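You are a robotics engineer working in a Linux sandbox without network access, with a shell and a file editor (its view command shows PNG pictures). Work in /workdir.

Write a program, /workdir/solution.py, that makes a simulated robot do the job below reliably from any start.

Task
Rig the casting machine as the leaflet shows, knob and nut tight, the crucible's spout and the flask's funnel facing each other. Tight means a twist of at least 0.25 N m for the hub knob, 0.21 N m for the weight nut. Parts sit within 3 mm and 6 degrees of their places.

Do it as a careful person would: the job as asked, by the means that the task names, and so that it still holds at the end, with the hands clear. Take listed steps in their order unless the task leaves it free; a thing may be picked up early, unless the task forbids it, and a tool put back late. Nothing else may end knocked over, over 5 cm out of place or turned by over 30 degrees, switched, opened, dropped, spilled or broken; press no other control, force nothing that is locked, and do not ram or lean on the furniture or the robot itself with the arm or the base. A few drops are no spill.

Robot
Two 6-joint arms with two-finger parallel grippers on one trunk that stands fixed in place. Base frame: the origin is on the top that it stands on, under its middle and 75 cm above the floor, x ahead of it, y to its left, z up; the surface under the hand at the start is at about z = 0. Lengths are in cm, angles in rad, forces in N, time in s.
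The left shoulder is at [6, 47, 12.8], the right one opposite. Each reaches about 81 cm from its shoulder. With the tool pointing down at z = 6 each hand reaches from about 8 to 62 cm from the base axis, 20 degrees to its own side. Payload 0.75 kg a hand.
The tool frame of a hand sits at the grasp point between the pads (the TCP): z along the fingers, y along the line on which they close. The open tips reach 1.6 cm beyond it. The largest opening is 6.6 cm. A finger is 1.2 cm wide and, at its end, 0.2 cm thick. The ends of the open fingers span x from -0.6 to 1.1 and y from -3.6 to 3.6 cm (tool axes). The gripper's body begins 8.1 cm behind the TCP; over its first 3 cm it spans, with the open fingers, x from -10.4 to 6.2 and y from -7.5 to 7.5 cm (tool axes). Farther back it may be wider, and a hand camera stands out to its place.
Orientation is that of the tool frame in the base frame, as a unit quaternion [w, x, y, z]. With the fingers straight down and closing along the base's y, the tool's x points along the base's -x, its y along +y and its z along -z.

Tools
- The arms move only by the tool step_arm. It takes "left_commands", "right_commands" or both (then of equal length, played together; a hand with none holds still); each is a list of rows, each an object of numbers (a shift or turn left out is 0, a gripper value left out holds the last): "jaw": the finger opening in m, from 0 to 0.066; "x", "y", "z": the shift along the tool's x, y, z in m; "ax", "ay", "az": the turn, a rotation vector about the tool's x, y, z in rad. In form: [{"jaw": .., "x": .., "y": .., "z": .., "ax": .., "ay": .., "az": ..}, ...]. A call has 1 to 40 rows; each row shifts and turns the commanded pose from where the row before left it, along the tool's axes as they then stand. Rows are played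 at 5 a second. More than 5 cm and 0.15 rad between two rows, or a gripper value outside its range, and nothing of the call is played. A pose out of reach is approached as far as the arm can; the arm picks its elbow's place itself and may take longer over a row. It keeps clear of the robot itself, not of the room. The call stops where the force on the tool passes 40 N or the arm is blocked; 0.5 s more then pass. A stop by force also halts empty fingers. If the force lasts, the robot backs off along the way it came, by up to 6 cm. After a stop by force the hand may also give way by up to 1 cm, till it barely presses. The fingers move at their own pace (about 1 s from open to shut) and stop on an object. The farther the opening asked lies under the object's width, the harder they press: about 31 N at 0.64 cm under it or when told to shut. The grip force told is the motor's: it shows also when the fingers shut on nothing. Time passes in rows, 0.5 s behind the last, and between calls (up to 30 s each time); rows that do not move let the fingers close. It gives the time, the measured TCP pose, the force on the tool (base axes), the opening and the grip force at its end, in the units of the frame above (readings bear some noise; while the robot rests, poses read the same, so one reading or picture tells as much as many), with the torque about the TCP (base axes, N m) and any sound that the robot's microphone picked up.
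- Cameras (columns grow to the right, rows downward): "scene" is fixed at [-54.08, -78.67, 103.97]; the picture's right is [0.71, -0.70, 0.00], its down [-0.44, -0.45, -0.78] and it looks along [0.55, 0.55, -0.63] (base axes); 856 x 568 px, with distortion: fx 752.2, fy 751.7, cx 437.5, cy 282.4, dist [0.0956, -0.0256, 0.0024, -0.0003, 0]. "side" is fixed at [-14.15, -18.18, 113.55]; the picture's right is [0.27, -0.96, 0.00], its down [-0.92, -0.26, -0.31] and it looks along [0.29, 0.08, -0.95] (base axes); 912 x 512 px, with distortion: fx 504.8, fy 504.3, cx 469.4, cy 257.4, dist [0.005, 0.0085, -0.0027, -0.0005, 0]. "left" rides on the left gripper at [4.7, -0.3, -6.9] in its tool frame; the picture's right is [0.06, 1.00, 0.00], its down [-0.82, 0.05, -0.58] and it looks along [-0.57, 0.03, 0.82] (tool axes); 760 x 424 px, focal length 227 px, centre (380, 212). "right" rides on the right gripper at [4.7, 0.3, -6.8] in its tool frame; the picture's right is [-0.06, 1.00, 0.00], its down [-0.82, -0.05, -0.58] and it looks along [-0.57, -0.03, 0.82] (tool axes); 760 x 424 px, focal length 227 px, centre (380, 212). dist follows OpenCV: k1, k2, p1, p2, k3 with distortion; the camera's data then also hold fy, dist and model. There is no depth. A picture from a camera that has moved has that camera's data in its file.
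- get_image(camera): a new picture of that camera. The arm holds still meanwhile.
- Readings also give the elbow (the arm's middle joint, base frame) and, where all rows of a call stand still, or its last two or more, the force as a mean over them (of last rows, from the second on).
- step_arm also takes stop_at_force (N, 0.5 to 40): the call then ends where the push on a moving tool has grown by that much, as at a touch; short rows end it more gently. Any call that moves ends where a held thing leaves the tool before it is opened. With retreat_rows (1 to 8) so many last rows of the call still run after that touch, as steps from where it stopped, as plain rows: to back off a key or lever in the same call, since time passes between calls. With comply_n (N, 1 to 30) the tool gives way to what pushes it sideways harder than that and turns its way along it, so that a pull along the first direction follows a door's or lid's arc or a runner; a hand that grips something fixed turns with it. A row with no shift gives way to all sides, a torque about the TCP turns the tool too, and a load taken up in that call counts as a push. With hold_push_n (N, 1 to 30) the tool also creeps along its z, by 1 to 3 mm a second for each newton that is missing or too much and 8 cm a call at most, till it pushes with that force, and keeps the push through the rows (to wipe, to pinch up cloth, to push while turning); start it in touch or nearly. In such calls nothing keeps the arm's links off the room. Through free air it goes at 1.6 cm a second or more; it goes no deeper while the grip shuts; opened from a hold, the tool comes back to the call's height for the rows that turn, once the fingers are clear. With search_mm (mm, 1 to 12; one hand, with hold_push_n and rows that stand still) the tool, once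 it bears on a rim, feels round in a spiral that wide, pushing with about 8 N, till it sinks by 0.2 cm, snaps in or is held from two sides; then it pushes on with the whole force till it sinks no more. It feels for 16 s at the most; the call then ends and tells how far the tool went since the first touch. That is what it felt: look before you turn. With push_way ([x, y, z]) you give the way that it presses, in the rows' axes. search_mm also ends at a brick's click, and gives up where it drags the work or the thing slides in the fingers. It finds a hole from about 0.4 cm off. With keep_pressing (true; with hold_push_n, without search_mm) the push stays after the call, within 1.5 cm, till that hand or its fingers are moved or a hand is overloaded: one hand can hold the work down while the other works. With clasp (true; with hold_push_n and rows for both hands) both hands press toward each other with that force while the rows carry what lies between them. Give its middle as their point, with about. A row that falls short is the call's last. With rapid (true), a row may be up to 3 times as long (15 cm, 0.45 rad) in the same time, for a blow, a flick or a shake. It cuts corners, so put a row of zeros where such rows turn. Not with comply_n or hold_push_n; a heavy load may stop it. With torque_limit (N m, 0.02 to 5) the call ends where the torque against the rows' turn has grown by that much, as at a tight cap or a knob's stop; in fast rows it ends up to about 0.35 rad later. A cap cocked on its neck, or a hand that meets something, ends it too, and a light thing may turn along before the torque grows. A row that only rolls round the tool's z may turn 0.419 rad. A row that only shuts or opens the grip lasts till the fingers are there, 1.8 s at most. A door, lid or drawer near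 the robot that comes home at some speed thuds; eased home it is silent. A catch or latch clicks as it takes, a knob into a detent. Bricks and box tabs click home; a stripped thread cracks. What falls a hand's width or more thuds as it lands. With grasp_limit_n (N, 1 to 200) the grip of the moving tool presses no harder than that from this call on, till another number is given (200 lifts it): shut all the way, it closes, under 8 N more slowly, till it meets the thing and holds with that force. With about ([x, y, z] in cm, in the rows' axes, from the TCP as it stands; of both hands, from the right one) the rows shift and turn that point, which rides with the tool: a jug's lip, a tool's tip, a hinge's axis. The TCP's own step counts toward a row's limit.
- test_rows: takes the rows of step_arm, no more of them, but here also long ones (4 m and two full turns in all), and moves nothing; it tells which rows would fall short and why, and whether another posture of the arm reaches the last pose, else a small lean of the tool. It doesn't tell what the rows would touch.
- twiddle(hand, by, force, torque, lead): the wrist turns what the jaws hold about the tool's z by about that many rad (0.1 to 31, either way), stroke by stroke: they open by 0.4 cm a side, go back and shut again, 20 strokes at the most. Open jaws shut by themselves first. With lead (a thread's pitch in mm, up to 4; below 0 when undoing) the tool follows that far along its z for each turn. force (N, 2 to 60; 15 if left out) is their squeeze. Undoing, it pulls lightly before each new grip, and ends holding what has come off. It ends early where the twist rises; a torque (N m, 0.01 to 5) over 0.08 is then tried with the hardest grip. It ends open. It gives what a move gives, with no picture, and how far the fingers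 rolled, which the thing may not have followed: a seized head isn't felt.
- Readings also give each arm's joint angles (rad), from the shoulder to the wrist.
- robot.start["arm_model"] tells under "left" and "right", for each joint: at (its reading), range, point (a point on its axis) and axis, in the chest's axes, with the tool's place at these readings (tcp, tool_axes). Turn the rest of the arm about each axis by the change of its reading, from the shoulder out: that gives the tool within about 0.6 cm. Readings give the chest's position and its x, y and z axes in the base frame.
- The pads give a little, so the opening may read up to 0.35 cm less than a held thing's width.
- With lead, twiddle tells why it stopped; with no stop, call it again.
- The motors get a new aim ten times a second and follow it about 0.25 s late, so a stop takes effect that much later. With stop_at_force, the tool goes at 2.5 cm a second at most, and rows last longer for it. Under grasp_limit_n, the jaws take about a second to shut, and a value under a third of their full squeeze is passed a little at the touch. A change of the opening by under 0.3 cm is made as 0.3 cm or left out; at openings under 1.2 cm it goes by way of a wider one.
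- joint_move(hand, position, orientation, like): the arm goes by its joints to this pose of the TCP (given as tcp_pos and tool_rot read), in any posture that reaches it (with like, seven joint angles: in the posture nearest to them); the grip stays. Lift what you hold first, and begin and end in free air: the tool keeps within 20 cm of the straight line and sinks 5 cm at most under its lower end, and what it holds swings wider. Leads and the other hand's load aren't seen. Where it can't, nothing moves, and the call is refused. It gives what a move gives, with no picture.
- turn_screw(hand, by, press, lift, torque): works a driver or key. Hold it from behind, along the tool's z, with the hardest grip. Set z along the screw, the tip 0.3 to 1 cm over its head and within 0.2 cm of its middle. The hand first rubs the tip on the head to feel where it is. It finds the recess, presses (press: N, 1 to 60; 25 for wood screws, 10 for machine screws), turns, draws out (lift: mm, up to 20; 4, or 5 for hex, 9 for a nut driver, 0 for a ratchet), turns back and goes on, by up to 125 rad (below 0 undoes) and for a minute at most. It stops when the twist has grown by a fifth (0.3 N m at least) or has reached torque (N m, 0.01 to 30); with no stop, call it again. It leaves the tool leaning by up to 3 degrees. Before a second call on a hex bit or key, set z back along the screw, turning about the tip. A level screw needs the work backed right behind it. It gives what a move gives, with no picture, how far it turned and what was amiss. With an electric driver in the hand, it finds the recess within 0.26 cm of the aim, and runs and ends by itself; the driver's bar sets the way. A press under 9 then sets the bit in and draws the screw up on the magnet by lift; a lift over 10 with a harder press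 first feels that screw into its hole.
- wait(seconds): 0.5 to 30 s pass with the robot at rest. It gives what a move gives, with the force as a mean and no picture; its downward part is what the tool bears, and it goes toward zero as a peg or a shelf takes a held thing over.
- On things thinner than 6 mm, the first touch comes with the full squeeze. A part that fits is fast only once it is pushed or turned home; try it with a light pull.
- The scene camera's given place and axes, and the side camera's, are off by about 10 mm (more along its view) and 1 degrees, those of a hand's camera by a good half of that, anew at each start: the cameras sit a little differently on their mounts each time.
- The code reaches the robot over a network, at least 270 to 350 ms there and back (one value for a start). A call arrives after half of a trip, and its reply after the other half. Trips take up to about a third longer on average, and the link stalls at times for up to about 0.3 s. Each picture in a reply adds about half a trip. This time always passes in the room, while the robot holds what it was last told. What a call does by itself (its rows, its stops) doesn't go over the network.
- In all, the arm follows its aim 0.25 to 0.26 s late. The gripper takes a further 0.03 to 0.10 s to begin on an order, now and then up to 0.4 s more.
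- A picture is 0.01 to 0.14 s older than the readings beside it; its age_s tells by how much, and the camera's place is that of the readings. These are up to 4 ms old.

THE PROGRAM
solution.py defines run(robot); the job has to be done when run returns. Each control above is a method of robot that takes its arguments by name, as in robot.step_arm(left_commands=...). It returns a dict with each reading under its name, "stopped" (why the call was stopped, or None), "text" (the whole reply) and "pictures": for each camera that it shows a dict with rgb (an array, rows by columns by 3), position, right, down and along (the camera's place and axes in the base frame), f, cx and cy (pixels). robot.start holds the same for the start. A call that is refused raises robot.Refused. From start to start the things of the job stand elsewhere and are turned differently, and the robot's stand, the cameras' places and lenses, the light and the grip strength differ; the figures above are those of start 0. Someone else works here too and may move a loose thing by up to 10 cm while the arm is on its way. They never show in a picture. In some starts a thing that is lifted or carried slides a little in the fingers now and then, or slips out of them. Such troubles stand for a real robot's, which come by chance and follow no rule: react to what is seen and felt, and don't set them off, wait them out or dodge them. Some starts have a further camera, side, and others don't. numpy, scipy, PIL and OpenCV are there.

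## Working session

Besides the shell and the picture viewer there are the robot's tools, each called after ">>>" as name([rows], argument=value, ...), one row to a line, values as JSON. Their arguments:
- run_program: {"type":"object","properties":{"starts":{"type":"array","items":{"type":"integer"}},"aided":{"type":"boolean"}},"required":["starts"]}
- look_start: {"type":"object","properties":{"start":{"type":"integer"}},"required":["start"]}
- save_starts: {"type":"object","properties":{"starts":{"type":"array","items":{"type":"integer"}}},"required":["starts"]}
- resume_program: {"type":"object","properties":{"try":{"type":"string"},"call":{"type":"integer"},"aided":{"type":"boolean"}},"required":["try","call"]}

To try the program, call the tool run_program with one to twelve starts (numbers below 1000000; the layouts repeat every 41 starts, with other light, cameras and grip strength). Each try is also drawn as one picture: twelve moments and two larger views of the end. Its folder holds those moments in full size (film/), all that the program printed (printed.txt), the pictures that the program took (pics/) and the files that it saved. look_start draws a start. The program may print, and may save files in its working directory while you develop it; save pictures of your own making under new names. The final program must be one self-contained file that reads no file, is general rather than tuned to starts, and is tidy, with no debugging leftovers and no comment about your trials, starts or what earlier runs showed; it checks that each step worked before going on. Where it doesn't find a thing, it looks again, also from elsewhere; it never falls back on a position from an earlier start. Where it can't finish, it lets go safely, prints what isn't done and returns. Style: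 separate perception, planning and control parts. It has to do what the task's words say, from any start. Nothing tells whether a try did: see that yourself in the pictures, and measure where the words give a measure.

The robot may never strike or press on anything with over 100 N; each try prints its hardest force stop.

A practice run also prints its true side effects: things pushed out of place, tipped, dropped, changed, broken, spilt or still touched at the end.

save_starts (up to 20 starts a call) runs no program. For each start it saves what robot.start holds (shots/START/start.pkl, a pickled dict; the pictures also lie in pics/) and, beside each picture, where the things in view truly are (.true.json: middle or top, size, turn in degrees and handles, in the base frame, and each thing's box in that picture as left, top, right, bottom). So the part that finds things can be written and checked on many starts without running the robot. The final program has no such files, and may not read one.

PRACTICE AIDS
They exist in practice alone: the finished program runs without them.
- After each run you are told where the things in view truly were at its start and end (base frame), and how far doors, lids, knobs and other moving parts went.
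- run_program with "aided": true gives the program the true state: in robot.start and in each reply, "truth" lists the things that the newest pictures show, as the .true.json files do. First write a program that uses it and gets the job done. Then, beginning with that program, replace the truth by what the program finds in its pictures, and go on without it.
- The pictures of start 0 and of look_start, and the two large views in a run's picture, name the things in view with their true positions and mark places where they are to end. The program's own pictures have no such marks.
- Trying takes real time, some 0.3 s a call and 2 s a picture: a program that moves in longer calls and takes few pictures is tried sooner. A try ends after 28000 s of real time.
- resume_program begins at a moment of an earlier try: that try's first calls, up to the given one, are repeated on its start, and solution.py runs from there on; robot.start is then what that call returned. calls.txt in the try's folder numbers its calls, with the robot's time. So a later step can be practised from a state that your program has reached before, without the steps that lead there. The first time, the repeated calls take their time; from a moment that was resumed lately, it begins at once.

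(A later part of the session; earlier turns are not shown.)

```bash
cd /workdir && cat src/f_find.py src/g_track.py
```

```text
LOOSE, FLAT = np.array([1, 1, 1, 0.3, 0.3, 0.3]), np.array([1, 1, 1, 1e-3, 1e-3, 0.3])


class Plan:
    """A grid over the table top, onto which pictures are laid."""

    PITCH = 0.5
    LOW, HIGH = np.array([-10.0, -76.0]), np.array([74.0, 82.0])
    SPOTS = np.dstack(np.meshgrid(*map(np.arange, LOW, HIGH, (PITCH, PITCH)), indexing="ij"))
    FARTHEST = 55.0

    def __init__(self, shots, known):
        """What the known things cover in the shots is left out."""
        self.shots = shots
        self.colours = [shot.colours * ~shot.silhouette([thing.body for thing in known], 2) for shot in shots]

    @classmethod
    def cells(cls, points):
        cells = np.round((points[..., :2] - cls.LOW) / cls.PITCH).astype(int)
        return tuple(np.moveaxis(np.clip(cells, 0, np.array(cls.SPOTS.shape[:2]) - 1), -1, 0))

    def layer(self, z):
        """The colour flags that each shot shows at each spot at the height z."""
        points = np.dstack([self.SPOTS, np.full(self.SPOTS.shape[:2], z)])
        return np.array([shot.look_up(colours, points) * (np.linalg.norm(points - shot.camera[:3, 3], axis=2) < self.FARTHEST)
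                         for shot, colours in zip(self.shots, self.colours)])

    def share(self, colour, z):
        """The share of the shots that show the colour at each spot at the height z."""
        flags = self.layer(z)
        return (((flags & colour) > 0).sum(axis=0) / ((flags > 0).sum(axis=0) + 0.25)).astype(np.float32)

    def patches(self, kind, levels, count, within=True):
        """The places, with their turns, that look most like a patch of this kind's colour and size at one of the levels."""
        length, width = kind.patch
        yaws = np.arange(0, np.pi, 0.04) if length > 2 * width else [0.0]
        offsets = lattice((length / 2 + 2, length / 2 + 2, 0), self.PITCH)
        shares, responses = [self.share(kind.colour, z) for z in levels], []
        for yaw in yaws:
            along, across = np.abs(offsets @ turn(yaw * Z))[:, :2].T
            outside = np.hypot(np.maximum(along - (length - width) / 2, 0), across) - width / 2
            core, rim = outside < 0.1, (outside > 0.6) & (outside < 2)
            kernel = (core / core.sum() - 0.8 * rim / rim.sum()).reshape(int(len(offsets) ** 0.5), -1).T
            responses += [cv2.filter2D(share, -1, kernel) for share in shares]
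        response, best = np.max(responses, axis=0) * within, np.argmax(responses, axis=0)
        for _ in range(count):
            peak = np.unravel_index(np.argmax(response), response.shape)
            if response[peak] < 0.12:
                return
            yield np.r_[self.SPOTS[peak], levels[best[peak] % len(levels)]], yaws[best[peak] // len(levels)]
            response[np.linalg.norm(self.SPOTS - self.SPOTS[peak], axis=2) < max(0.4 * length, 2.5)] = 0


def attitudes(kind, yaw, tilts):
    """Rotations in which a thing may lie, leaning by each of the tilts."""
    if kind is BAR:
        return [turn((yaw + end) * Z) @ turn(way * lean * X) for end in (0, np.pi) for lean in tilts for way in {1, -1 if lean else 1}]
    yaws = np.arange(0, kind.period - 0.01, np.pi / 12) if kind.period else [0.0]
    leans = [lean * np.array([np.cos(a), np.sin(a), 0]) for lean in tilts
             for a in np.linspace(0, 2 * np.pi, max(1, round(13 * np.sin(lean))), endpoint=False)]
    return [turn(lean) @ turn(yaw * Z) for lean in leans for yaw in yaws]


def cover(shots, kind, where, others):
    """The share of a thing's visible surface that has its colour."""
    skin = kind.shape.skin[kind.shape.skin[:, 2] > 7.7] if kind is ROD else kind.shape.skin
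    middle = skin.mean(axis=0)
    points = apply(where, middle + 0.85 * (skin[::len(skin) // 150 + 1] - middle))
    flags = np.concatenate([shot.look_up(shot.colours, points[~shot.hidden(points, others)]) for shot in shots])
    return ((flags & kind.colour) > 0).sum() / max((flags > 0).sum(), 10)


def best_views(shots, point, count):
    """The shots that show a point from nearest by."""
    around = point + lattice(1.5, (1.5, 1.5, 3))
    merits = [(shot.look_up(shot.colours, around) > 0).mean() / np.linalg.norm(shot.camera[:3, 3] - point) for shot in shots]
    return [shots[i] for i in np.argsort(merits)[::-1][:count] if merits[i] > 0.006]


def examine(shots, kind, spot, yaw, tilts, others=()):
    """Fits a thing of this kind to what shows at a spot; gives the likeliest Fit."""
    shape, large = kind.shape, kind.patch[0] > 10
    shots, rise = best_views(shots, spot, 8 if large else 5), 0.76 if spot[2] == kind.level else 1.51
    shifts = (lattice((4, 1.2, rise), (0.4, 0.2, 0.25), turn(yaw * Z)) if kind is BAR else
              lattice((3.6, 3.6, rise), (0.3, 0.3, 1.5)) if large else lattice((1.4, 1.4, rise), (0.2, 0.2, 0.3)))
    trials = []
    for rotation in attitudes(kind, yaw, tilts):
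        x, y, z = spot - rotation @ kind.core
        trials.append(slide(shots[:3], shape, pose([x, y, max(0.6 - shape.lowest(rotation), z - 1.2)], rotation), shifts, others))
    fits = [Fit(pose(spot))]
    for guess, _ in sorted(trials, key=lambda trial: -trial[1])[:5]:
        if large:
            guess = fit_edges(shots, shape, guess, [1, 1, 2, 0.2, 0.2, 0.2], others, (14, 10, 6, 4)).pose
        if kind is BAR:
            guess = slide(shots, shape, guess, lattice((6, 0.3, 0.3), 0.15, guess[:3, :3]), others)[0]
        fits.append(fit_edges(shots, shape, guess, LOOSE, others, (5, 3, 2)))
    return settle(shots, kind, max(fits, key=lambda fit: fit.support), others)


def settle(shots, kind, fit, others):
    """The fit with its colour judged, or one that has the thing lie flat if that is about as good."""
    where = fit.pose
    if kind is FLASK:
        where = fit.pose = pose(where[:3, 3], turn(swing(where[:3, 2], Z - where[2, 0] * where[:3, 0])) @ where[:3, :3])
    if fit.count and tilt(where) < 0.5 and kind is not BASE:
        top = pose([0, 0, kind.shape.hulls[0][:, 2].max() * (kind is not FLASK)])
        guess = nudged(where @ top, np.r_[0, 0, 0, swing(where[:3, 2], Z)]) @ inverse(top)
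        flat = fit_edges(shots, kind.shape, guess, FLAT, others, (4, 3, 2))
        fit = flat if flat.support > fit.support - 0.05 else fit
    fit.cover = cover(shots, kind, fit.pose, others) if fit.count else 0.0
    return fit


def opened(mask, *size):
    return cv2.morphologyEx(mask.astype(np.uint8), cv2.MORPH_OPEN, np.ones(size)) > 0


def grown(mask, *size):
    return cv2.dilate(mask.astype(np.uint8), np.ones(size)) > 0


def clutter(shots, known, top):
    """How high the things stand, at each spot of the plan, that are neither the base nor a part.

    What a shot shows bare table through is free, and so is what lies over a broad wooden board.
    Whatever stands up from such a board may be thin and tall, and whatever stands wide across
    the far side is a leaflet that leans back.
    """
    plan = Plan(shots, known)
    wooden = ~grown(~grown(plan.share(WOOD, 1.0) > 0.4, 11, 11), 11, 11)
    boards = grown(opened(wooden, 15, 15), 5, 5)
    for i, colours in enumerate(plan.colours):
        bare, low = (~grown((colours & flags) == 0, 4, 4) for flags in (BARE, BARE | WOOD))
        plan.colours[i] = (colours & SEEN) * ((colours & BARE) == 0) + BARE * bare + WOOD * low

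    def filled(z, free):
        flags = np.bitwise_or.reduce(plan.layer(z))
        return ((flags & SEEN) > 0) & ((flags & free) == 0)

    taken = np.zeros_like(top)
    for thing in known:
        taken[Plan.cells(apply(thing.pose, thing.shape.skin))] = True
    taken = grown(taken, 3, 3)
    foot = (opened(filled(0.4, BARE) & ~taken, 3, 3) | filled(0.8, BARE) & wooden) & (top | (Plan.SPOTS[..., 0] > 0))
    heights, stack = np.where(foot | opened(wooden, 15, 15), 1.0, 0.0), foot & ~taken
    for z in np.arange(1.6, 18, 0.8):
        stack = opened(foot & grown(stack, 3, 3) & np.where(boards | (z > 2.5), filled(z, WOOD), filled(z, BARE)), 3, 3)
        heights[stack] = z + 0.4
    heights[opened((heights > 3.5) & boards, 3, 3)] = 17
    cards = grown(opened(filled(1.6, WOOD) & (Plan.SPOTS[..., 0] > 30), 9, 49), 9, 5) & foot
    return np.where(cards, np.minimum(CARD_SLOPE * Plan.PITCH * np.cumsum(cards, axis=0), CARD_HEIGHT), heights)


class Scene:
    """What is known of the room: the base, the parts, and whatever else stands on the table."""

    def __init__(self, eyes):
        self.eyes, self.things, self.base, self.mounted = eyes, [], None, {}
        self.top = np.ones(Plan.SPOTS.shape[:2], bool)
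        self.heights, self.unseen = np.zeros(self.top.shape), np.zeros_like(self.top)

    def all_of(self, kind):
        return [thing for thing in self.things if thing.kind is kind]

    def loose(self, kind=None):
        return [thing for thing in self.things[1:] if kind in (None, thing.kind) and thing not in self.mounted.values()]

    def bodies(self, but=(), near=None):
        return [thing.body for thing in self.things if thing not in but
                and (near is None or np.linalg.norm(thing.middle - near) < thing.shape.ball[1] + 8)]

    def missing(self):
        return [kind for kind in PARTS if len(self.all_of(kind)) < kind.count]

    def obstacles(self, but=(), more=()):
        """Points on everything that stands on the table, but for some things and with more bodies."""
        beside = cv2.erode(self.heights, np.ones((3, 3)))
        points = [np.c_[Plan.SPOTS[self.heights > 0], self.heights[self.heights > 0]]]
        for z in np.arange(0.5, CARD_HEIGHT, 1.0):
            side = (self.heights > z) & (beside < z)
            points.append(np.c_[Plan.SPOTS[side], np.full(side.sum(), z)])
        points += [apply(where, shape.skin) for shape, where in self.bodies(but) + list(more)]
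        return cKDTree(np.vstack(points))

    def find_base(self, shots):
        """Finds the base in each shot by itself, and learns the arms' errors from that; gives the shots that show it."""
        fits = {}
        for shot in shots:
            for spot, yaw in Plan([shot], []).patches(BASE, [2.0], 2):
                fit = examine([shot], BASE, spot, yaw, [0])
                if fit.support > 0.5 and fit.cover > 0.4 and fit.count > 200:
                    fits[shot] = fit
                    break
        agreeing = [[shot for shot in fits if np.all(abs(difference(fits[shot].pose, fit.pose)) < [7, 7, 7, 0.25, 0.25, 0.25])]
                    for fit in fits.values()]
        showing = max(agreeing, key=len, default=[])
        if showing:
            first = fits[showing[0]].pose
            self.base = Thing(BASE, pose(first[:3, 3] * [1, 1, 0], turn(heading(first[:3, 0]) * Z)))
            self.base.sigma = np.array([9, 9, 0.01, 1e-3, 1e-3, 1])
            self.things = [self.base]
            for shot in showing:
                shot.camera = self.base.pose @ inverse(fits[shot].pose) @ shot.camera
            adjust(showing, self.things, self.eyes, (2, 2))
            for shot in set(shots) - set(showing):
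                shot.camera = shot.eye.camera(shot.q)
        return showing

    def find_top(self, shots):
        """Finds how far the table top goes."""
        bare = cv2.morphologyEx((Plan(shots, []).share(BARE, 0) > 0.5).astype(np.uint8), cv2.MORPH_OPEN, np.ones((7, 7)))
        _, labels, stats, _ = cv2.connectedComponentsWithStats(bare)
        wide = bare * (stats[labels, cv2.CC_STAT_AREA] * Plan.PITCH ** 2 > 150).astype(np.uint8)
        self.top = cv2.fillConvexPoly(np.zeros_like(bare), cv2.convexHull(cv2.findNonZero(wide)), 1) > 0

    def find_clutter(self, shots):
        """Maps what else stands on the table; the room under a raised casting arm counts as taken until it is seen."""
        self.heights = clutter(shots, self.things, self.top)
        for bar in self.all_of(BAR):
            under = apply(bar.pose, lattice((16, 2.6, 0), 0.25) + 1.8 * X)
            under = under[under[:, 2] > self.heights[Plan.cells(under)] + 0.3]
            self.heights[Plan.cells(under)], self.unseen[Plan.cells(under)] = np.minimum(under[:, 2], 1.2), True

    def watch(self, shot):
        """Frees the spots not seen so far at which a shot shows the bare table."""
        if self.unseen.any():
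            spots = np.pad(Plan.SPOTS[self.unseen], ((0, 0), (0, 1)), constant_values=0.3)
            spots = spots[shot.look_up(~grown((shot.colours & BARE) == 0, 6, 6), spots)]
            self.heights[Plan.cells(spots)], self.unseen[Plan.cells(spots)] = 0, False

    def find_parts(self, shots, kinds, tilts, within=True, levels=()):
        """Adds the things of these kinds that the shots show, on the table or at the levels; tells whether there were any."""
        before = len(self.things)
        for kind in kinds:
            doubtful, wanted = [], kind.count - len(self.all_of(kind))
            for spot, yaw in Plan(shots, self.things).patches(kind, [kind.level, *levels], wanted + 5, self.top & within):
                fit = examine(shots, kind, spot, yaw, tilts[:2] if kind is BAR else tilts[:1], self.bodies(near=spot))
                if fit.support > 0.62 and self.credible(kind, fit):
                    self.things.append(Thing(kind, (fit if kind.period else self.leaning(shots, kind, fit, spot, tilts[:2])).pose))
                elif fit.cover > 0.5 or levels:
                    doubtful.append((fit, spot, 0 if levels else -fit.support * fit.cover))
                if len(self.all_of(kind)) == kind.count:
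                    break
            for fit, spot, _ in sorted(doubtful, key=lambda doubt: doubt[2])[:wanted + 1]:
                if len(self.all_of(kind)) < kind.count:
                    fit = self.leaning(shots, kind, fit, spot, tilts)
                    if self.credible(kind, fit):
                        self.things.append(Thing(kind, fit.pose))
        return len(self.things) > before

    def refine(self, shots):
        """Fits the things, the cameras and the arms' errors to all the shots together."""
        adjust(shots, self.things, self.eyes, (6, 4, 3))
        for i, thing in enumerate(self.things):
            if thing is not self.base:
                views, others = best_views(shots, thing.core, 6), self.bodies(but=[thing])
                fit = fit_edges(views, thing.shape, thing.pose, LOOSE, others, (3, 2))
                self.things[i] = Thing(thing.kind, settle(views, thing.kind, fit, others).pose)
        adjust(shots, self.things, self.eyes, (2, 2))

    def leaning(self, shots, kind, fit, spot, tilts):
        """The better of a fit and one that has the thing lean."""
        if kind is BAR or len(tilts) < 2:
            return fit
        other = examine(shots, kind, spot, 0, tilts[1:], self.bodies(near=spot))
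        return other if other.support > fit.support + 0.02 and self.credible(kind, other) else fit

    def credible(self, kind, fit):
        taken = any(np.linalg.norm(thing.core - apply(fit.pose, kind.core)) < 1.5 for thing in self.things)
        floor = fit.pose[2, 3] + kind.shape.lowest(fit.pose[:3, :3])
        shown = fit.support > 0.55 and fit.count > 90 or fit.support > 0.46 and fit.count > 400 and fit.cover > 0.8
        return shown and fit.cover > 0.55 and -0.6 < floor < 14 and not taken


def fit_loose(scene, thing, shot, reach):
    """Fits a thing that is known to within reach, and notes its pose if it is still there."""
    others, lean = scene.bodies(but=[thing], near=thing.middle), 0.1 if tilt(thing.pose) > 0.02 else 0.01
    guess = slide([shot], thing.shape, thing.pose, lattice((reach, reach, reach / 2), reach / 8), others)[0]
    fit = fit_edges([shot], thing.shape, guess, [reach / 2, reach / 2, reach / 4, lean, lean, 0.1], others, (5, 3, 2),
                    prior=thing.pose, about=thing.core)
    fit.cover = cover([shot], thing.kind, fit.pose, others)
    D("  loose", thing.kind.name, "sup %.2f cov %.2f n %d" % (fit.support, fit.cover, fit.count), mmdeg(difference(fit.pose, thing.pose)))
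    if fit.support < 0.45 or fit.cover < 0.4 or fit.count < 30:
        return False
    thing.pose = fit.pose
    return True


def fit_held(scene, thing, shot, holds, known):
    """A held thing's pose in the tool's frame; it was at one of holds, but may have slid or swung between the pads.

    known tells whether that hold was itself found in a picture.
    """
    view, shape, pinch = shot.from_tool(), thing.shape, np.array([PAD, 0, 1.0])
    others = [(body, inverse(shot.tool) @ where) for body, where in scene.bodies([thing], near=shot.tool[:3, 3])]
    sigma, reaches = ([0.03] * 3 + [0.01] * 3, (3, 2)) if known else ([0.15, 0.08, 0.1, 0.02, 0.05, 0.03], (7, 4, 2))
    steady = max((fit_edges([view], shape, hold, sigma, others, reaches, about=pinch) for hold in holds), key=evidence)
    swings = [pose(pinch, turn(angle * Y)) @ pose(-pinch) @ holds[-1] for angle in np.arange(-0.6, 0.61, 0.1)]
    trials = [slide([view], shape, guess, lattice((1.2, 0.1, 1.2), 0.08), others, min(steady.count / 2, 60)) for guess in swings]
    moved = max((fit_edges([view], shape, guess, [0.3, 0.05, 0.3, 0.02, 0.2, 0.03], others, (4, 3, 2), about=pinch)
                 for guess, _ in sorted(trials, key=lambda trial: -trial[1])[:3]), key=evidence)
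    D("  held sup %.2f n %d" % (steady.support, steady.count), mmdeg(difference(steady.pose, holds[0])), "moved %.2f n %d" % (moved.support, moved.count), mmdeg(difference(moved.pose, holds[0])))
    doubt = 0.08 + 0.1 * min(np.linalg.norm(difference(moved.pose, steady.pose)[:3]) / 0.3, 1)
    return moved if evidence(moved) > evidence(steady) + doubt * steady.count + 3 else steady


def fit_machine(scene, shot, shaky=False):
    """Moves the machine to where this shot shows its base and arm, or else its other parts; tells whether it does.

    shaky tells that the casting arm may have moved on the hub.
    """
    machine, bar, believed = [scene.base, *scene.mounted.values()], scene.mounted.get(STEPS[0]), shot.camera
    shot.sigma = np.array([0.2] * 3 + [0.005] * 3)
    for frame in (machine[:2], machine):
        for thing in frame:
            shift, lean = (1e-3, 1e-4) if thing is scene.base else (0.07, 0.025) if shaky and thing is bar else (0.01, 0.002)
            thing.expect(*[shift] * 3, *[lean] * 3)
        matches = adjust([shot], frame, [], (9, 5, 3, 2), [thing for thing in scene.things if thing not in frame and thing.may_show_in(shot)])
        support = sum(match.support(thing.pose) * match.count for thing, match in matches) / max(sum(m.count for _, m in matches), 60)
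        change, shot.camera = believed @ inverse(shot.camera), believed
        D("  machine %.2f" % support, [(m.count, round(m.support(t.pose), 2)) for t, m in matches], mmdeg(difference(change @ machine[0].pose, machine[0].pose)), mmdeg(difference(bar.pose, bar.expected)) if bar else "")
        if support > 0.4:
            for thing in machine:
                thing.pose = change @ thing.pose
            return True
    return False


def fit_mounted(scene, thing, shots, place):
    """Fits a part that was let go at or over its place; tells whether it shows there."""
    others = scene.bodies(but=[thing], near=thing.middle)
    guesses = [place, thing.pose, slide(shots, thing.shape, place, lattice((0.4, 0.4, 2), 0.08) + [0, 0, 1.5], others)[0]]
    fits = [fit_edges(shots, thing.shape, guess, [0.15, 0.15, 0.15, 0.05, 0.05, 0.05], others, (5, 3, 2)) for guess in guesses]
    fit = max(fits, key=lambda found: found.support + 0.04 * (found is fits[0]))
    fit.cover = cover(shots, thing.kind, fit.pose, others)
    D("  mounted", thing.kind.name, "cov %.2f" % fit.cover, [("%.2f" % f.support, f.count, mmdeg(difference(f.pose, place))) for f in fits])
    if fit.support < 0.47 or fit.cover < 0.3:
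        return False
    thing.pose = fit.pose
    return True


def find_funnel(scene, flask, shot):
    """Turns the flask's pose so that its funnel is at -x, if the shot shows either end; the other end is plain."""
    way = np.sign((shot.camera[:3, 3] - flask.core) @ flask.pose[:3, 0])
    spots = lattice((0, 1.9, 1.9), 0.15)
    spots = spots[np.linalg.norm(spots, axis=1) < 1.9]
    points = apply(flask.pose, spots + way * FLASK_END * X)
    shown = shot.inside(shot.pixel(points)) & ~shot.hidden(points, scene.bodies(but=[flask]))
    if shown.mean() < 0.7 or way * unit(shot.camera[:3, 3] - points.mean(axis=0)) @ flask.pose[:3, 0] < 0.35:
        return False
    light, ramp = np.log(shot.light(shot.pixel(points[shown])[None])[0].mean(axis=1) + 0.005), spots[shown] + X
    roughness = np.std(light - ramp @ np.linalg.lstsq(ramp, light, rcond=None)[0])
    D("  funnel", way, "%.3f" % roughness, shown.mean())
    if 0.1 < roughness < 0.15:
        return False
    if (roughness > 0.15) == (way > 0):
        flask.pose = flask.pose @ pose(rotation=turn(np.pi * Z))
    return True
```

```bash
cd /workdir && cat src/l_plan.py
```

```text
# ======================================================================================
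# Planning
# ======================================================================================

TURNS = np.arange(24) * np.pi / 12
PITCHES, ROLLS = np.radians(np.array(list(itertools.product((0, -7, 7, -14, 14), (0, -15, 15, -28, 28, -37, 37, -44, 44)))).T[::-1])
UNFIT = 1e3
LENS = np.array([4.7, 0, -6.9, 1])


def least(costs):
    return tuple(map(int, np.unravel_index(np.argmin(costs), costs.shape)))


class Grip:
    """The ways to hold a kind of part: a table of tool poses in its frame, by lean and by turn.

    The pads meet the part at the point at, with the tips staying at the height floor or over it.
    They lie square on it at the given turns (in steps of TURNS, and opposite to them) and with no
    roll; at the turns askew, or rolled by up to roll, they hold it well enough to set it down
    elsewhere. From standoff farther back the tips are clear of it.
    """

    def __init__(self, kind, at, floor, width, turns=range(12), askew=(), roll=0.0, standoff=2.5, squeeze=200):
        self.kind, self.at, self.width, self.standoff, self.squeeze = kind, np.array(at, float), width, standoff, squeeze
        self.opening = min(width + 1.2, 6.6)
        self.costs = np.add.outer(np.where(abs(ROLLS) > roll, UNFIT, 25 * abs(ROLLS)),
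                                  [0 if i % 12 in turns else 7 if i % 12 in askew else UNFIT for i in range(len(TURNS))])
        self.square = self.costs == 0
        self.poses = np.array([[pose(self.at, turn(angle * Z)) @ grasp for angle in TURNS]
                               for grasp in map(self.grasp, PITCHES, ROLLS, itertools.repeat(self.at[2] - floor))])

    def grasp(self, pitch, roll, depth):
        depth -= 0.53 * abs(np.sin(pitch)) + self.opening / 2 * abs(np.sin(roll))
        inset = np.clip(depth / np.cos(pitch), 0.2, 1.6)
        contact = pose(max(0.0, inset * np.cos(pitch) - depth) * Z, FINGERS_DOWN @ turn(roll * X) @ turn(pitch * Y))
        return contact @ pose([-PAD, 0, inset - 1.6])

    def nearest(self, hold, among=True):
        """The way of holding that is most like a hold (the part's pose in the tool's frame)."""
        return least(np.where(among, -np.einsum("...ij,ji", self.poses[..., :3, :3], hold[:3, :3]), UNFIT))

    def squared(self, hold):
        """A hold as it is once the pads have turned the part square to them and drawn it to their middle."""
        across = hold[:3, :3] @ self.poses[self.nearest(hold, self.square)][:3, 1]
        contact = apply(hold, self.at)
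        return pose(contact * [1, 0, 1], turn(swing(across, Y))) @ pose(-contact) @ hold


GRIPS = {grip.kind: grip for grip in (
    Grip(BAR, (BAR_BALANCE, 0, 0.7), 0.2, 3.6, turns=[0], roll=0.13),
    Grip(WASHER, (0, 0, 0.5), 0.2, 3.0),
    Grip(KNOB, (0, 0, 1.5), 0.35, 4.0, standoff=3.0),
    Grip(WEIGHT, (0, 0, 0.8), 0.3, 4.6),
    Grip(NUT, (0, 0, 1.1), 0.25, 3.0),
    Grip(CARRIAGE, (0, 0, 0.6), 0.2, 4.8, turns=[0, 6], askew=[1, 5, 7, 11], standoff=2.8),
    Grip(CRADLE, (0, 0, 1.6), 0.6, 5.2, turns=[0], askew=[1, 11], roll=0.25, standoff=3.2),
    Grip(FLASK, (0, 0, 0), -0.6, 5.0, turns=[0], roll=0.25, standoff=4.2),
    Grip(CRUCIBLE, (0, 0, 3.65), 2.5, 4.85, turns=[0, 1, 2, 10, 11], askew=[3, 9], roll=0.13, squeeze=15),
    Grip(ROD, (0, 0, 9.2), 8.3, 1.4, standoff=2.8))}


class Step:
    """One step of the leaflet: a part goes down to a place on its carrier, and meets it entry above that.

    twist is the torque that makes it tight, shove the way that it is pushed last, nose the angle by
    which its hole has to lead on the way down lest it lock, and slack how far off it may seem to rest.
    """

    def __init__(self, kind, carrier, place, entry, twist=0.0, shove=0.0, nose=0.0, slack=0.28):
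        self.kind, self.carrier, self.place, self.entry = kind, carrier, np.array(place, float), entry
        self.twist, self.shove, self.nose, self.slack = twist, shove, nose, slack
        self.period = 2 * np.pi if kind is FLASK else kind.period

    def target(self, carrier, angle=0.0):
        return carrier @ pose(self.place, turn(angle * Z))


def on_spindle(kind, z, **more):
    return Step(kind, BASE, (0, 0, z), SPINDLE_TOP - z, **more)


def on_stud(kind, z, **more):
    return Step(kind, BAR, (STUD, 0, z), STUD_TOP - z, **more)


STEPS = [on_spindle(BAR, HUB_TOP, nose=0.008, slack=0.42),
         on_spindle(WASHER, HUB_TOP + BAR_THICKNESS),
         on_spindle(KNOB, HUB_TOP + BAR_THICKNESS + 0.8, twist=0.25),
         *(on_stud(WEIGHT, BAR_THICKNESS + 1.4 * i) for i in range(WEIGHT.count)),
         on_stud(NUT, BAR_THICKNESS + 1.4 * WEIGHT.count, twist=0.21),
         Step(CARRIAGE, BAR, (CARRIAGE_AT, 0, BAR_THICKNESS), 0.8),
         Step(CRADLE, BAR, (CRADLE_AT, 0, BAR_THICKNESS), 0.8),
         Step(FLASK, BAR, (PLATE_AT - 0.03 - FLASK_END, 0, BAR_THICKNESS + 3.62), 0.5, shove=0.55),
         Step(CRUCIBLE, BAR, (CARRIAGE_AT, 0, BAR_THICKNESS + 0.9), 0.9),
         Step(ROD, BASE, (*SOCKET, 0.8), SOCKET_TOP - 0.8)]


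def shortfall(gap, wanted):
    return np.maximum(wanted - gap, 0)


def backed(tools, by):
    """Tool poses drawn back along their own axes."""
    return tools @ pose(-by * Z)


def lifted(tools, by):
    return pose(by * Z) @ tools


def grasp_costs(kins, grip, where, obstacles, rise, wanted):
    """How awkward it is for each arm to hold a part at where in the wanted ways, to let go and to lift it by rise."""
    tools = where @ grip.poses
    stages = tools, backed(tools, grip.standoff), lifted(tools, rise)
    leeway = np.array([np.min([kin.leeway(stage) for stage in stages], axis=0) for kin in kins])
    costs = np.where(wanted & (leeway > 0.1) & (tools[..., 2, 2] < -0.55), shortfall(leeway, 2.0), UNFIT)
    chosen = costs.min(axis=0) < UNFIT
    if chosen.any():
        tips, body = (np.min([shape.clearance(stage[chosen], obstacles) for stage in stages], axis=0)
                      for shape in (finger_sweep(grip.width, grip.opening), HAND))
        costs[:, chosen] += 2 * shortfall(tips, 0.5) + 40 * shortfall(tips, 0.08) + 2 * shortfall(body, 1.6) + 15 * shortfall(body, 0.5)
    return costs + 2 * np.arccos(np.clip(-tools[..., 2, 2], -1, 1)) ** 2


def by_turn(costs):
    """A table of grasp costs as it would be with the part turned by each of TURNS."""
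    return np.array([np.roll(costs, -k, axis=2) for k in range(len(TURNS))])


def blindness(step, target, bodies):
    """For each way of holding, the share of a step's entry that the bodies hide from the hand's camera."""
    hover = lifted(target, step.entry + 0.6)
    lenses = (hover @ GRIPS[step.kind].poses @ LENS)[..., :3]
    hidden = [np.any([shape.hides(apply(inverse(where), spot), apply(inverse(where), lenses.reshape(-1, 3)))
                      for shape, where in bodies], axis=0)
              for spot in hover[:3, 3] + lattice((0.7, 0.7, 0), 0.7)]
    return np.mean(hidden, axis=0).reshape(lenses.shape[:2])


def mount_costs(kins, step, target, obstacles, bodies):
    """grasp_costs at a step's place, each way of holding taking the best of the turns at which the part fits there.

    Also gives that turn.
    """
    grip = GRIPS[step.kind]
    wanted = grip.square & (PITCHES * step.twist == 0)[:, None]
    costs = grasp_costs(kins, grip, target, obstacles, step.entry + 2.0, wanted) + (abs(np.sign(PITCHES)) + 4 * PITCHES ** 2)[:, None]
    costs += 12 * blindness(step, target, bodies)
    if step.twist:
        costs += np.array([0.3 * shortfall(kin.wrist_angles(target @ grip.poses)[1], 0) for kin in kins])
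    stride = max(1, round(step.period / TURNS[1]))
    options = by_turn(costs)[::stride]
    return options.min(axis=0), TURNS[::stride][options.argmin(axis=0)]


class Move:
    """One carry: an arm takes a thing in one way (lean, turn), and mounts it at an angle or sets it down at a spot."""

    def __init__(self, cost, thing, choice, angle=None, spot=None):
        self.cost, self.thing, self.choice, self.angle, self.spot = cost, thing, choice, angle, spot
        self.arm, self.way = choice[0], choice[1:]


def cheapest(moves):
    return min(moves, key=lambda move: move.cost)


class Planner:
    """Chooses which arm carries which part where."""

    RELAY = 4.0

    def __init__(self, scene):
        self.scene, self.setbacks = scene, {}

    @property
    def kins(self):
        return [eye.kin for eye in self.scene.eyes]

    def pending(self, kind=None):
        return [step for step in STEPS if step not in self.scene.mounted and kind in (None, step.kind)]

    def target(self, step, angle=0.0):
        bar = self.scene.mounted.get(STEPS[0])
        carrier = self.scene.base.pose if step.carrier is BASE else bar.pose if bar else self.target(STEPS[0])
        return step.target(carrier, angle)

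    def future(self, until=None):
        """The bodies that will have been mounted before a step, or at the end."""
        return [(step.kind.shape, self.target(step)) for step in itertools.takewhile(lambda step: step is not until, self.pending())]

    def offset(self, step, where):
        """How far a part at where lies from a step's place, and the turn in which it comes nearest to that place."""
        angle = heading((inverse(self.target(step)) @ where)[:3, 0])
        angle = step.period * round(angle / step.period) if step.period else angle
        return difference(where, self.target(step, angle)), angle

    def guided(self, step, where):
        """Whether a part at where has entered a step's place, and only has to go home."""
        off = self.offset(step, where)[0]
        return np.hypot(*off[:2]) < 0.3 + step.shove and -0.3 < off[2] < step.entry - 0.1 and np.linalg.norm(off[3:]) < 0.12

    def seated(self, step, where):
        off = self.offset(step, where)[0]
        return np.linalg.norm(off[:3]) < step.slack and np.linalg.norm(off[3:]) < (0.09 if step.period else 0.2)

    def rise(self, thing):
        """How far a thing has to be lifted to be free."""
        return max([3.0] + [self.target(step)[2, 3] + step.entry + 1.5 - thing.pose[2, 3] for step in STEPS
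                            if np.linalg.norm((self.target(step) - thing.pose)[:2, 3]) < 1.5])

    def note_setback(self, move):
        """Makes the ways of taking a thing that are like a failed one dearer."""
        likeness = np.outer(np.exp(-np.hypot(PITCHES - PITCHES[move.way[0]], ROLLS - ROLLS[move.way[0]]) / 0.3),
                            np.exp(-abs(wrap(TURNS - TURNS[move.way[1]])) / 0.5))
        self.setbacks.setdefault(move.thing.kind, np.zeros((len(self.kins), *likeness.shape)))[move.arm] += 2 * likeness

    def pick_costs(self, thing, gone=(), more=()):
        """grasp_costs where a thing lies, with some other things gone and more bodies there."""
        grip, gone = GRIPS[thing.kind], [thing, *gone]
        costs = grasp_costs(self.kins, grip, thing.pose, self.scene.obstacles(gone, more), self.rise(thing), grip.costs < UNFIT)
        over = [apply(other.pose, other.shape.skin) for other in self.scene.loose() if other not in gone]
        over += [apply(where, shape.skin) for shape, where in more] + [[-9 * Z]]
        lift = thing.shape.clearance(np.array([lifted(thing.pose, by) for by in (1, 2, 3)]), cKDTree(np.vstack(over))).min()
        return costs + grip.costs + self.setbacks.get(thing.kind, 0) + 15 * (lift < -0.25)

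    def mount_costs(self, step, thing):
        """mount_costs for a thing as they will be when its step comes."""
        future = self.future(step)
        earlier = [other for other in self.scene.loose() if other is thing or self.order(other) < STEPS.index(step)]
        return mount_costs(self.kins, step, self.target(step), self.scene.obstacles(earlier, future), self.scene.bodies(earlier) + future)

    def order(self, thing):
        """The number of the last step that may take a thing."""
        return max(i for i, step in enumerate(STEPS) if step.kind is thing.kind)

    def choose(self, step):
        """The next carry on the way to a step."""
        moves = []
        for thing in self.scene.loose(step.kind):
            picks, (mounts, angles) = self.pick_costs(thing), self.mount_costs(step, thing)
            if self.guided(step, thing.pose):
                angle = self.offset(step, thing.pose)[1]
                choice = least(picks + UNFIT * ~GRIPS[step.kind].square + UNFIT * abs(PITCHES * step.twist)[:, None])
                return Move(picks[choice], thing, choice, angle=angle)
            choice = least(picks + mounts)
            moves.append(Move((picks + mounts)[choice], thing, choice, angle=angles[choice]))
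            if moves[-1].cost > picks.min() + mounts.min() + self.RELAY:
                moves.append(self.relay(thing, picks, mounts))
        return step is STEPS[0] and self.rescue() or self.unblocked(cheapest(moves))

    def rescue(self):
        """A carry that takes a part from where the rigged machine would stand in the hand's way, if there is one."""
        for thing in self.scene.loose():
            earlier = [other for other in self.scene.loose() if self.order(other) < self.order(thing)]
            then = self.pick_costs(thing, earlier, self.future(STEPS[self.order(thing)])).min()
            if then > self.RELAY and then > self.pick_costs(thing, earlier).min() + self.RELAY:
                move = self.unblocked(self.aside(thing))
                D("  rescue", thing.kind.name, "%.1f %.1f" % (then, move.cost), move.thing.kind.name)
                if move.cost < then:
                    return move
        return None

    def unblocked(self, move, depth=2):
        """A move, or one that first takes away a part that hinders it."""
        thing, moves = move.thing, [move]
        near = [other for other in self.scene.loose() if other is not thing
                and np.linalg.norm(other.middle - thing.middle) < other.shape.ball[1] + thing.shape.ball[1] + 8]
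        if depth and move.cost > self.RELAY and near:
            hindered, free = self.pick_costs(thing).min(), self.pick_costs(thing, near).min()
            for other in near if hindered > free + self.RELAY else ():
                gain = max(hindered - self.pick_costs(thing, [other]).min(),
                           0.5 * (self.pick_costs(thing, set(near) - {other}).min() - free))
                if gain > self.RELAY:
                    moves.append(self.unblocked(self.aside(other), depth - 1))
                    moves[-1].cost += move.cost - gain
        return cheapest(moves)

    def aside(self, thing, picks=None):
        """The best carry of a thing to a free spot, from where it can be mounted later."""
        mounts = self.mount_costs(self.pending(thing.kind)[0], thing)[0]
        return self.relay(thing, self.pick_costs(thing) if picks is None else picks, mounts - mounts.min())

    def resting_place(self, arm, thing, hold):
        """A free spot for what an arm holds."""
        picks = np.full((len(self.kins), *GRIPS[thing.kind].costs.shape), UNFIT)
        picks[arm][GRIPS[thing.kind].nearest(hold)] = 0
        return self.aside(thing, picks).spot

    def spots(self, thing, obstacles, arms):
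        """Free spots on the table for a thing, within reach of the given arms; the handiest first."""
        top = cv2.erode(self.scene.top.astype(np.uint8), np.ones((25, 25))) > 0
        spots = np.pad(Plan.SPOTS[::5, ::5][top[::5, ::5]], ((0, 0), (0, 1)))
        room = cKDTree(obstacles.data[:, :2]).query(spots[:, :2])[0] - thing.kind.patch[1] / 2
        tools = np.array([[tool_pose(spot + 5 * Z, heading(spot - kin.shoulder)) for spot in spots] for kin in self.kins])
        leeway = np.min([self.kins[arm].leeway(tools[arm]) for arm in arms], axis=0)
        costs = (shortfall(room, 7) + 10 * shortfall(room, 2.5) + 2 * shortfall(leeway, 4) + 0.3 * shortfall(spots[:, 0], 18)
                 + 0.02 * np.linalg.norm(spots - thing.core, axis=1))
        for _ in range(6):
            yield spots[np.argmin(costs)]
            costs[np.linalg.norm(spots - spots[np.argmin(costs)], axis=1) < 5] = np.inf

    def relay(self, thing, picks, onward):
        """The best carry to a free spot, given the costs of the picks here and of what follows a pick there."""
        grip, obstacles, moves = GRIPS[thing.kind], self.scene.obstacles([thing], self.future()), []
        level = pose(-grip.at * [1, 1, 0] - thing.shape.lowest(np.eye(3)) * Z)
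        leans = np.any(picks < picks.min() + 3, axis=(0, 2)) | np.any(onward < onward.min() + 3, axis=(0, 2))
        for spot in self.spots(thing, obstacles, {least(picks)[0], least(onward)[0]}):
            places = np.array([pose(spot, turn(angle * Z)) @ level for angle in TURNS])
            there = by_turn(grasp_costs(self.kins, grip, places[0], obstacles, 3.0, leans[:, None]))
            room = thing.shape.clearance(lifted(places, 1.5), obstacles)
            first, second = picks + there, (there + onward).min(axis=(1, 2, 3)) + 20 * shortfall(room, 1.4)
            k = np.argmin(first.min(axis=(1, 2, 3)) + second)
            moves.append(Move(first[k].min() + second[k] + self.RELAY, thing, least(first[k]), spot=places[k]))
        return cheapest(moves)


def viewpoints(eye, point, obstacles, toward=None):
    """Tool poses from which the hand camera sees a point from nearby, the best first.

    With toward they see it at a slant, from that way or from the opposite one.
    """
    ahead = (7, 10) if toward is not None else (-1, 4)
    tools = np.array([tool_pose(point + turn(yaw * Z) @ [-by, side, up], yaw) for yaw in TURNS for by in ahead
                      for side in (-8, 0, 8) for up in (7, 11, 16)])
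    tools = tools[eye.kin.leeway(tools) > 0.5]
    if len(tools):
        room = np.min([shape.clearance(tools, obstacles) for shape in (HAND, finger_sweep(0.0, 7.0))], axis=0)
        sights = (tools @ eye.mount)[:, :3, 3] - point
        seen = np.einsum("ni,nij->nj", -unit(sights), tools[:, :3, :3])
        behind = (np.arctan2(-seen[:, 0], seen[:, 2]) > 0.4) & (abs(seen[:, 1]) > 0.1)
        costs = 0.1 * np.linalg.norm(sights, axis=1) + (0 if toward is None else 8 * shortfall(abs(unit(sights) @ toward), 0.65))
        return [tools[i] for i in np.argsort(costs) if room[i] > 2.5 and not behind[i]]
    return []


def pulled_in(kin, tool, safe):
    """A pose near tool that the arm reaches about as well as the pose safe.

    It is drawn toward or pushed away from the shoulder for that, and if need be toward safe.
    """
    margin = min(0.5, kin.leeway(safe))
    for share in (0, 0.3, 0.6):
        near = shifted(tool, share * (safe - tool)[:3, 3])
        out = kin.wrist(near) - kin.shoulder
        fence = min(kin.fences, key=lambda normal: out @ normal)
        near = shifted(near, shortfall(out @ fence, margin + 0.1) * fence)
        out = unit((out - fence * (out @ fence) * (out @ fence < 3)) * [1, 1, 0])
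        options = np.array([shifted(near, by * out) for by in sorted(np.arange(-25, 15, 0.5), key=abs)])
        options = options[kin.leeway(options) >= margin]
        if len(options):
            return options[0]
    return safe


def route(kin, start, goal, obstacles, gap, load=None):
    """The shortest of some ways between two poses that keeps the hand and its load (shape, pose) clear."""
    bodies = [(HAND, np.eye(4)), (finger_sweep(0.0, float(np.ceil(gap))), np.eye(4))] + ([load] if load else [])

    def room(poses):
        return np.min([shape.clearance(poses @ local, obstacles) for shape, local in bodies], axis=0)

    wanted = min(2.5, *(room(np.array([start, goal])) - 0.05))
    best, best_cost = None, np.inf
    for height, radius in [(None, None)] + [(h, r) for h in (12, 16, 20, 24, 28) for r in (None, 40, 30)]:
        stops = [pulled_in(kin, lifted(end, max(height - end[2, 3], 0)), end) for end in (start, goal)] if height else []
        if radius:
            middle = kin.path(*stops, 3.0, 0.1)
            middle = middle[len(middle) // 2]
            out = (kin.wrist(middle) - kin.shoulder) * [1, 1, 0]
            stops.insert(1, shifted(middle, radius * unit(out) - out))
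        legs = zip([start] + stops, stops + [goal])
        poses = np.array([t for a, b in legs if np.abs(a - b).max() > 1e-3 for t in kin.path(a, b, 2.5, 0.105)] or [goal])
        ends = np.min([np.linalg.norm(poses[:, :3, 3] - end[:3, 3], axis=1) for end in (start, goal)], axis=0)
        cost = (shortfall(room(poses), np.minimum(wanted + 0.25 * ends, 2.5)).max()
                + 5 * shortfall(kin.leeway(poses), min(0, kin.leeway(start))).max())
        if cost < best_cost - 0.05:
            best, best_cost = poses, cost
        if cost == 0:
            break
    return best, best_cost
```

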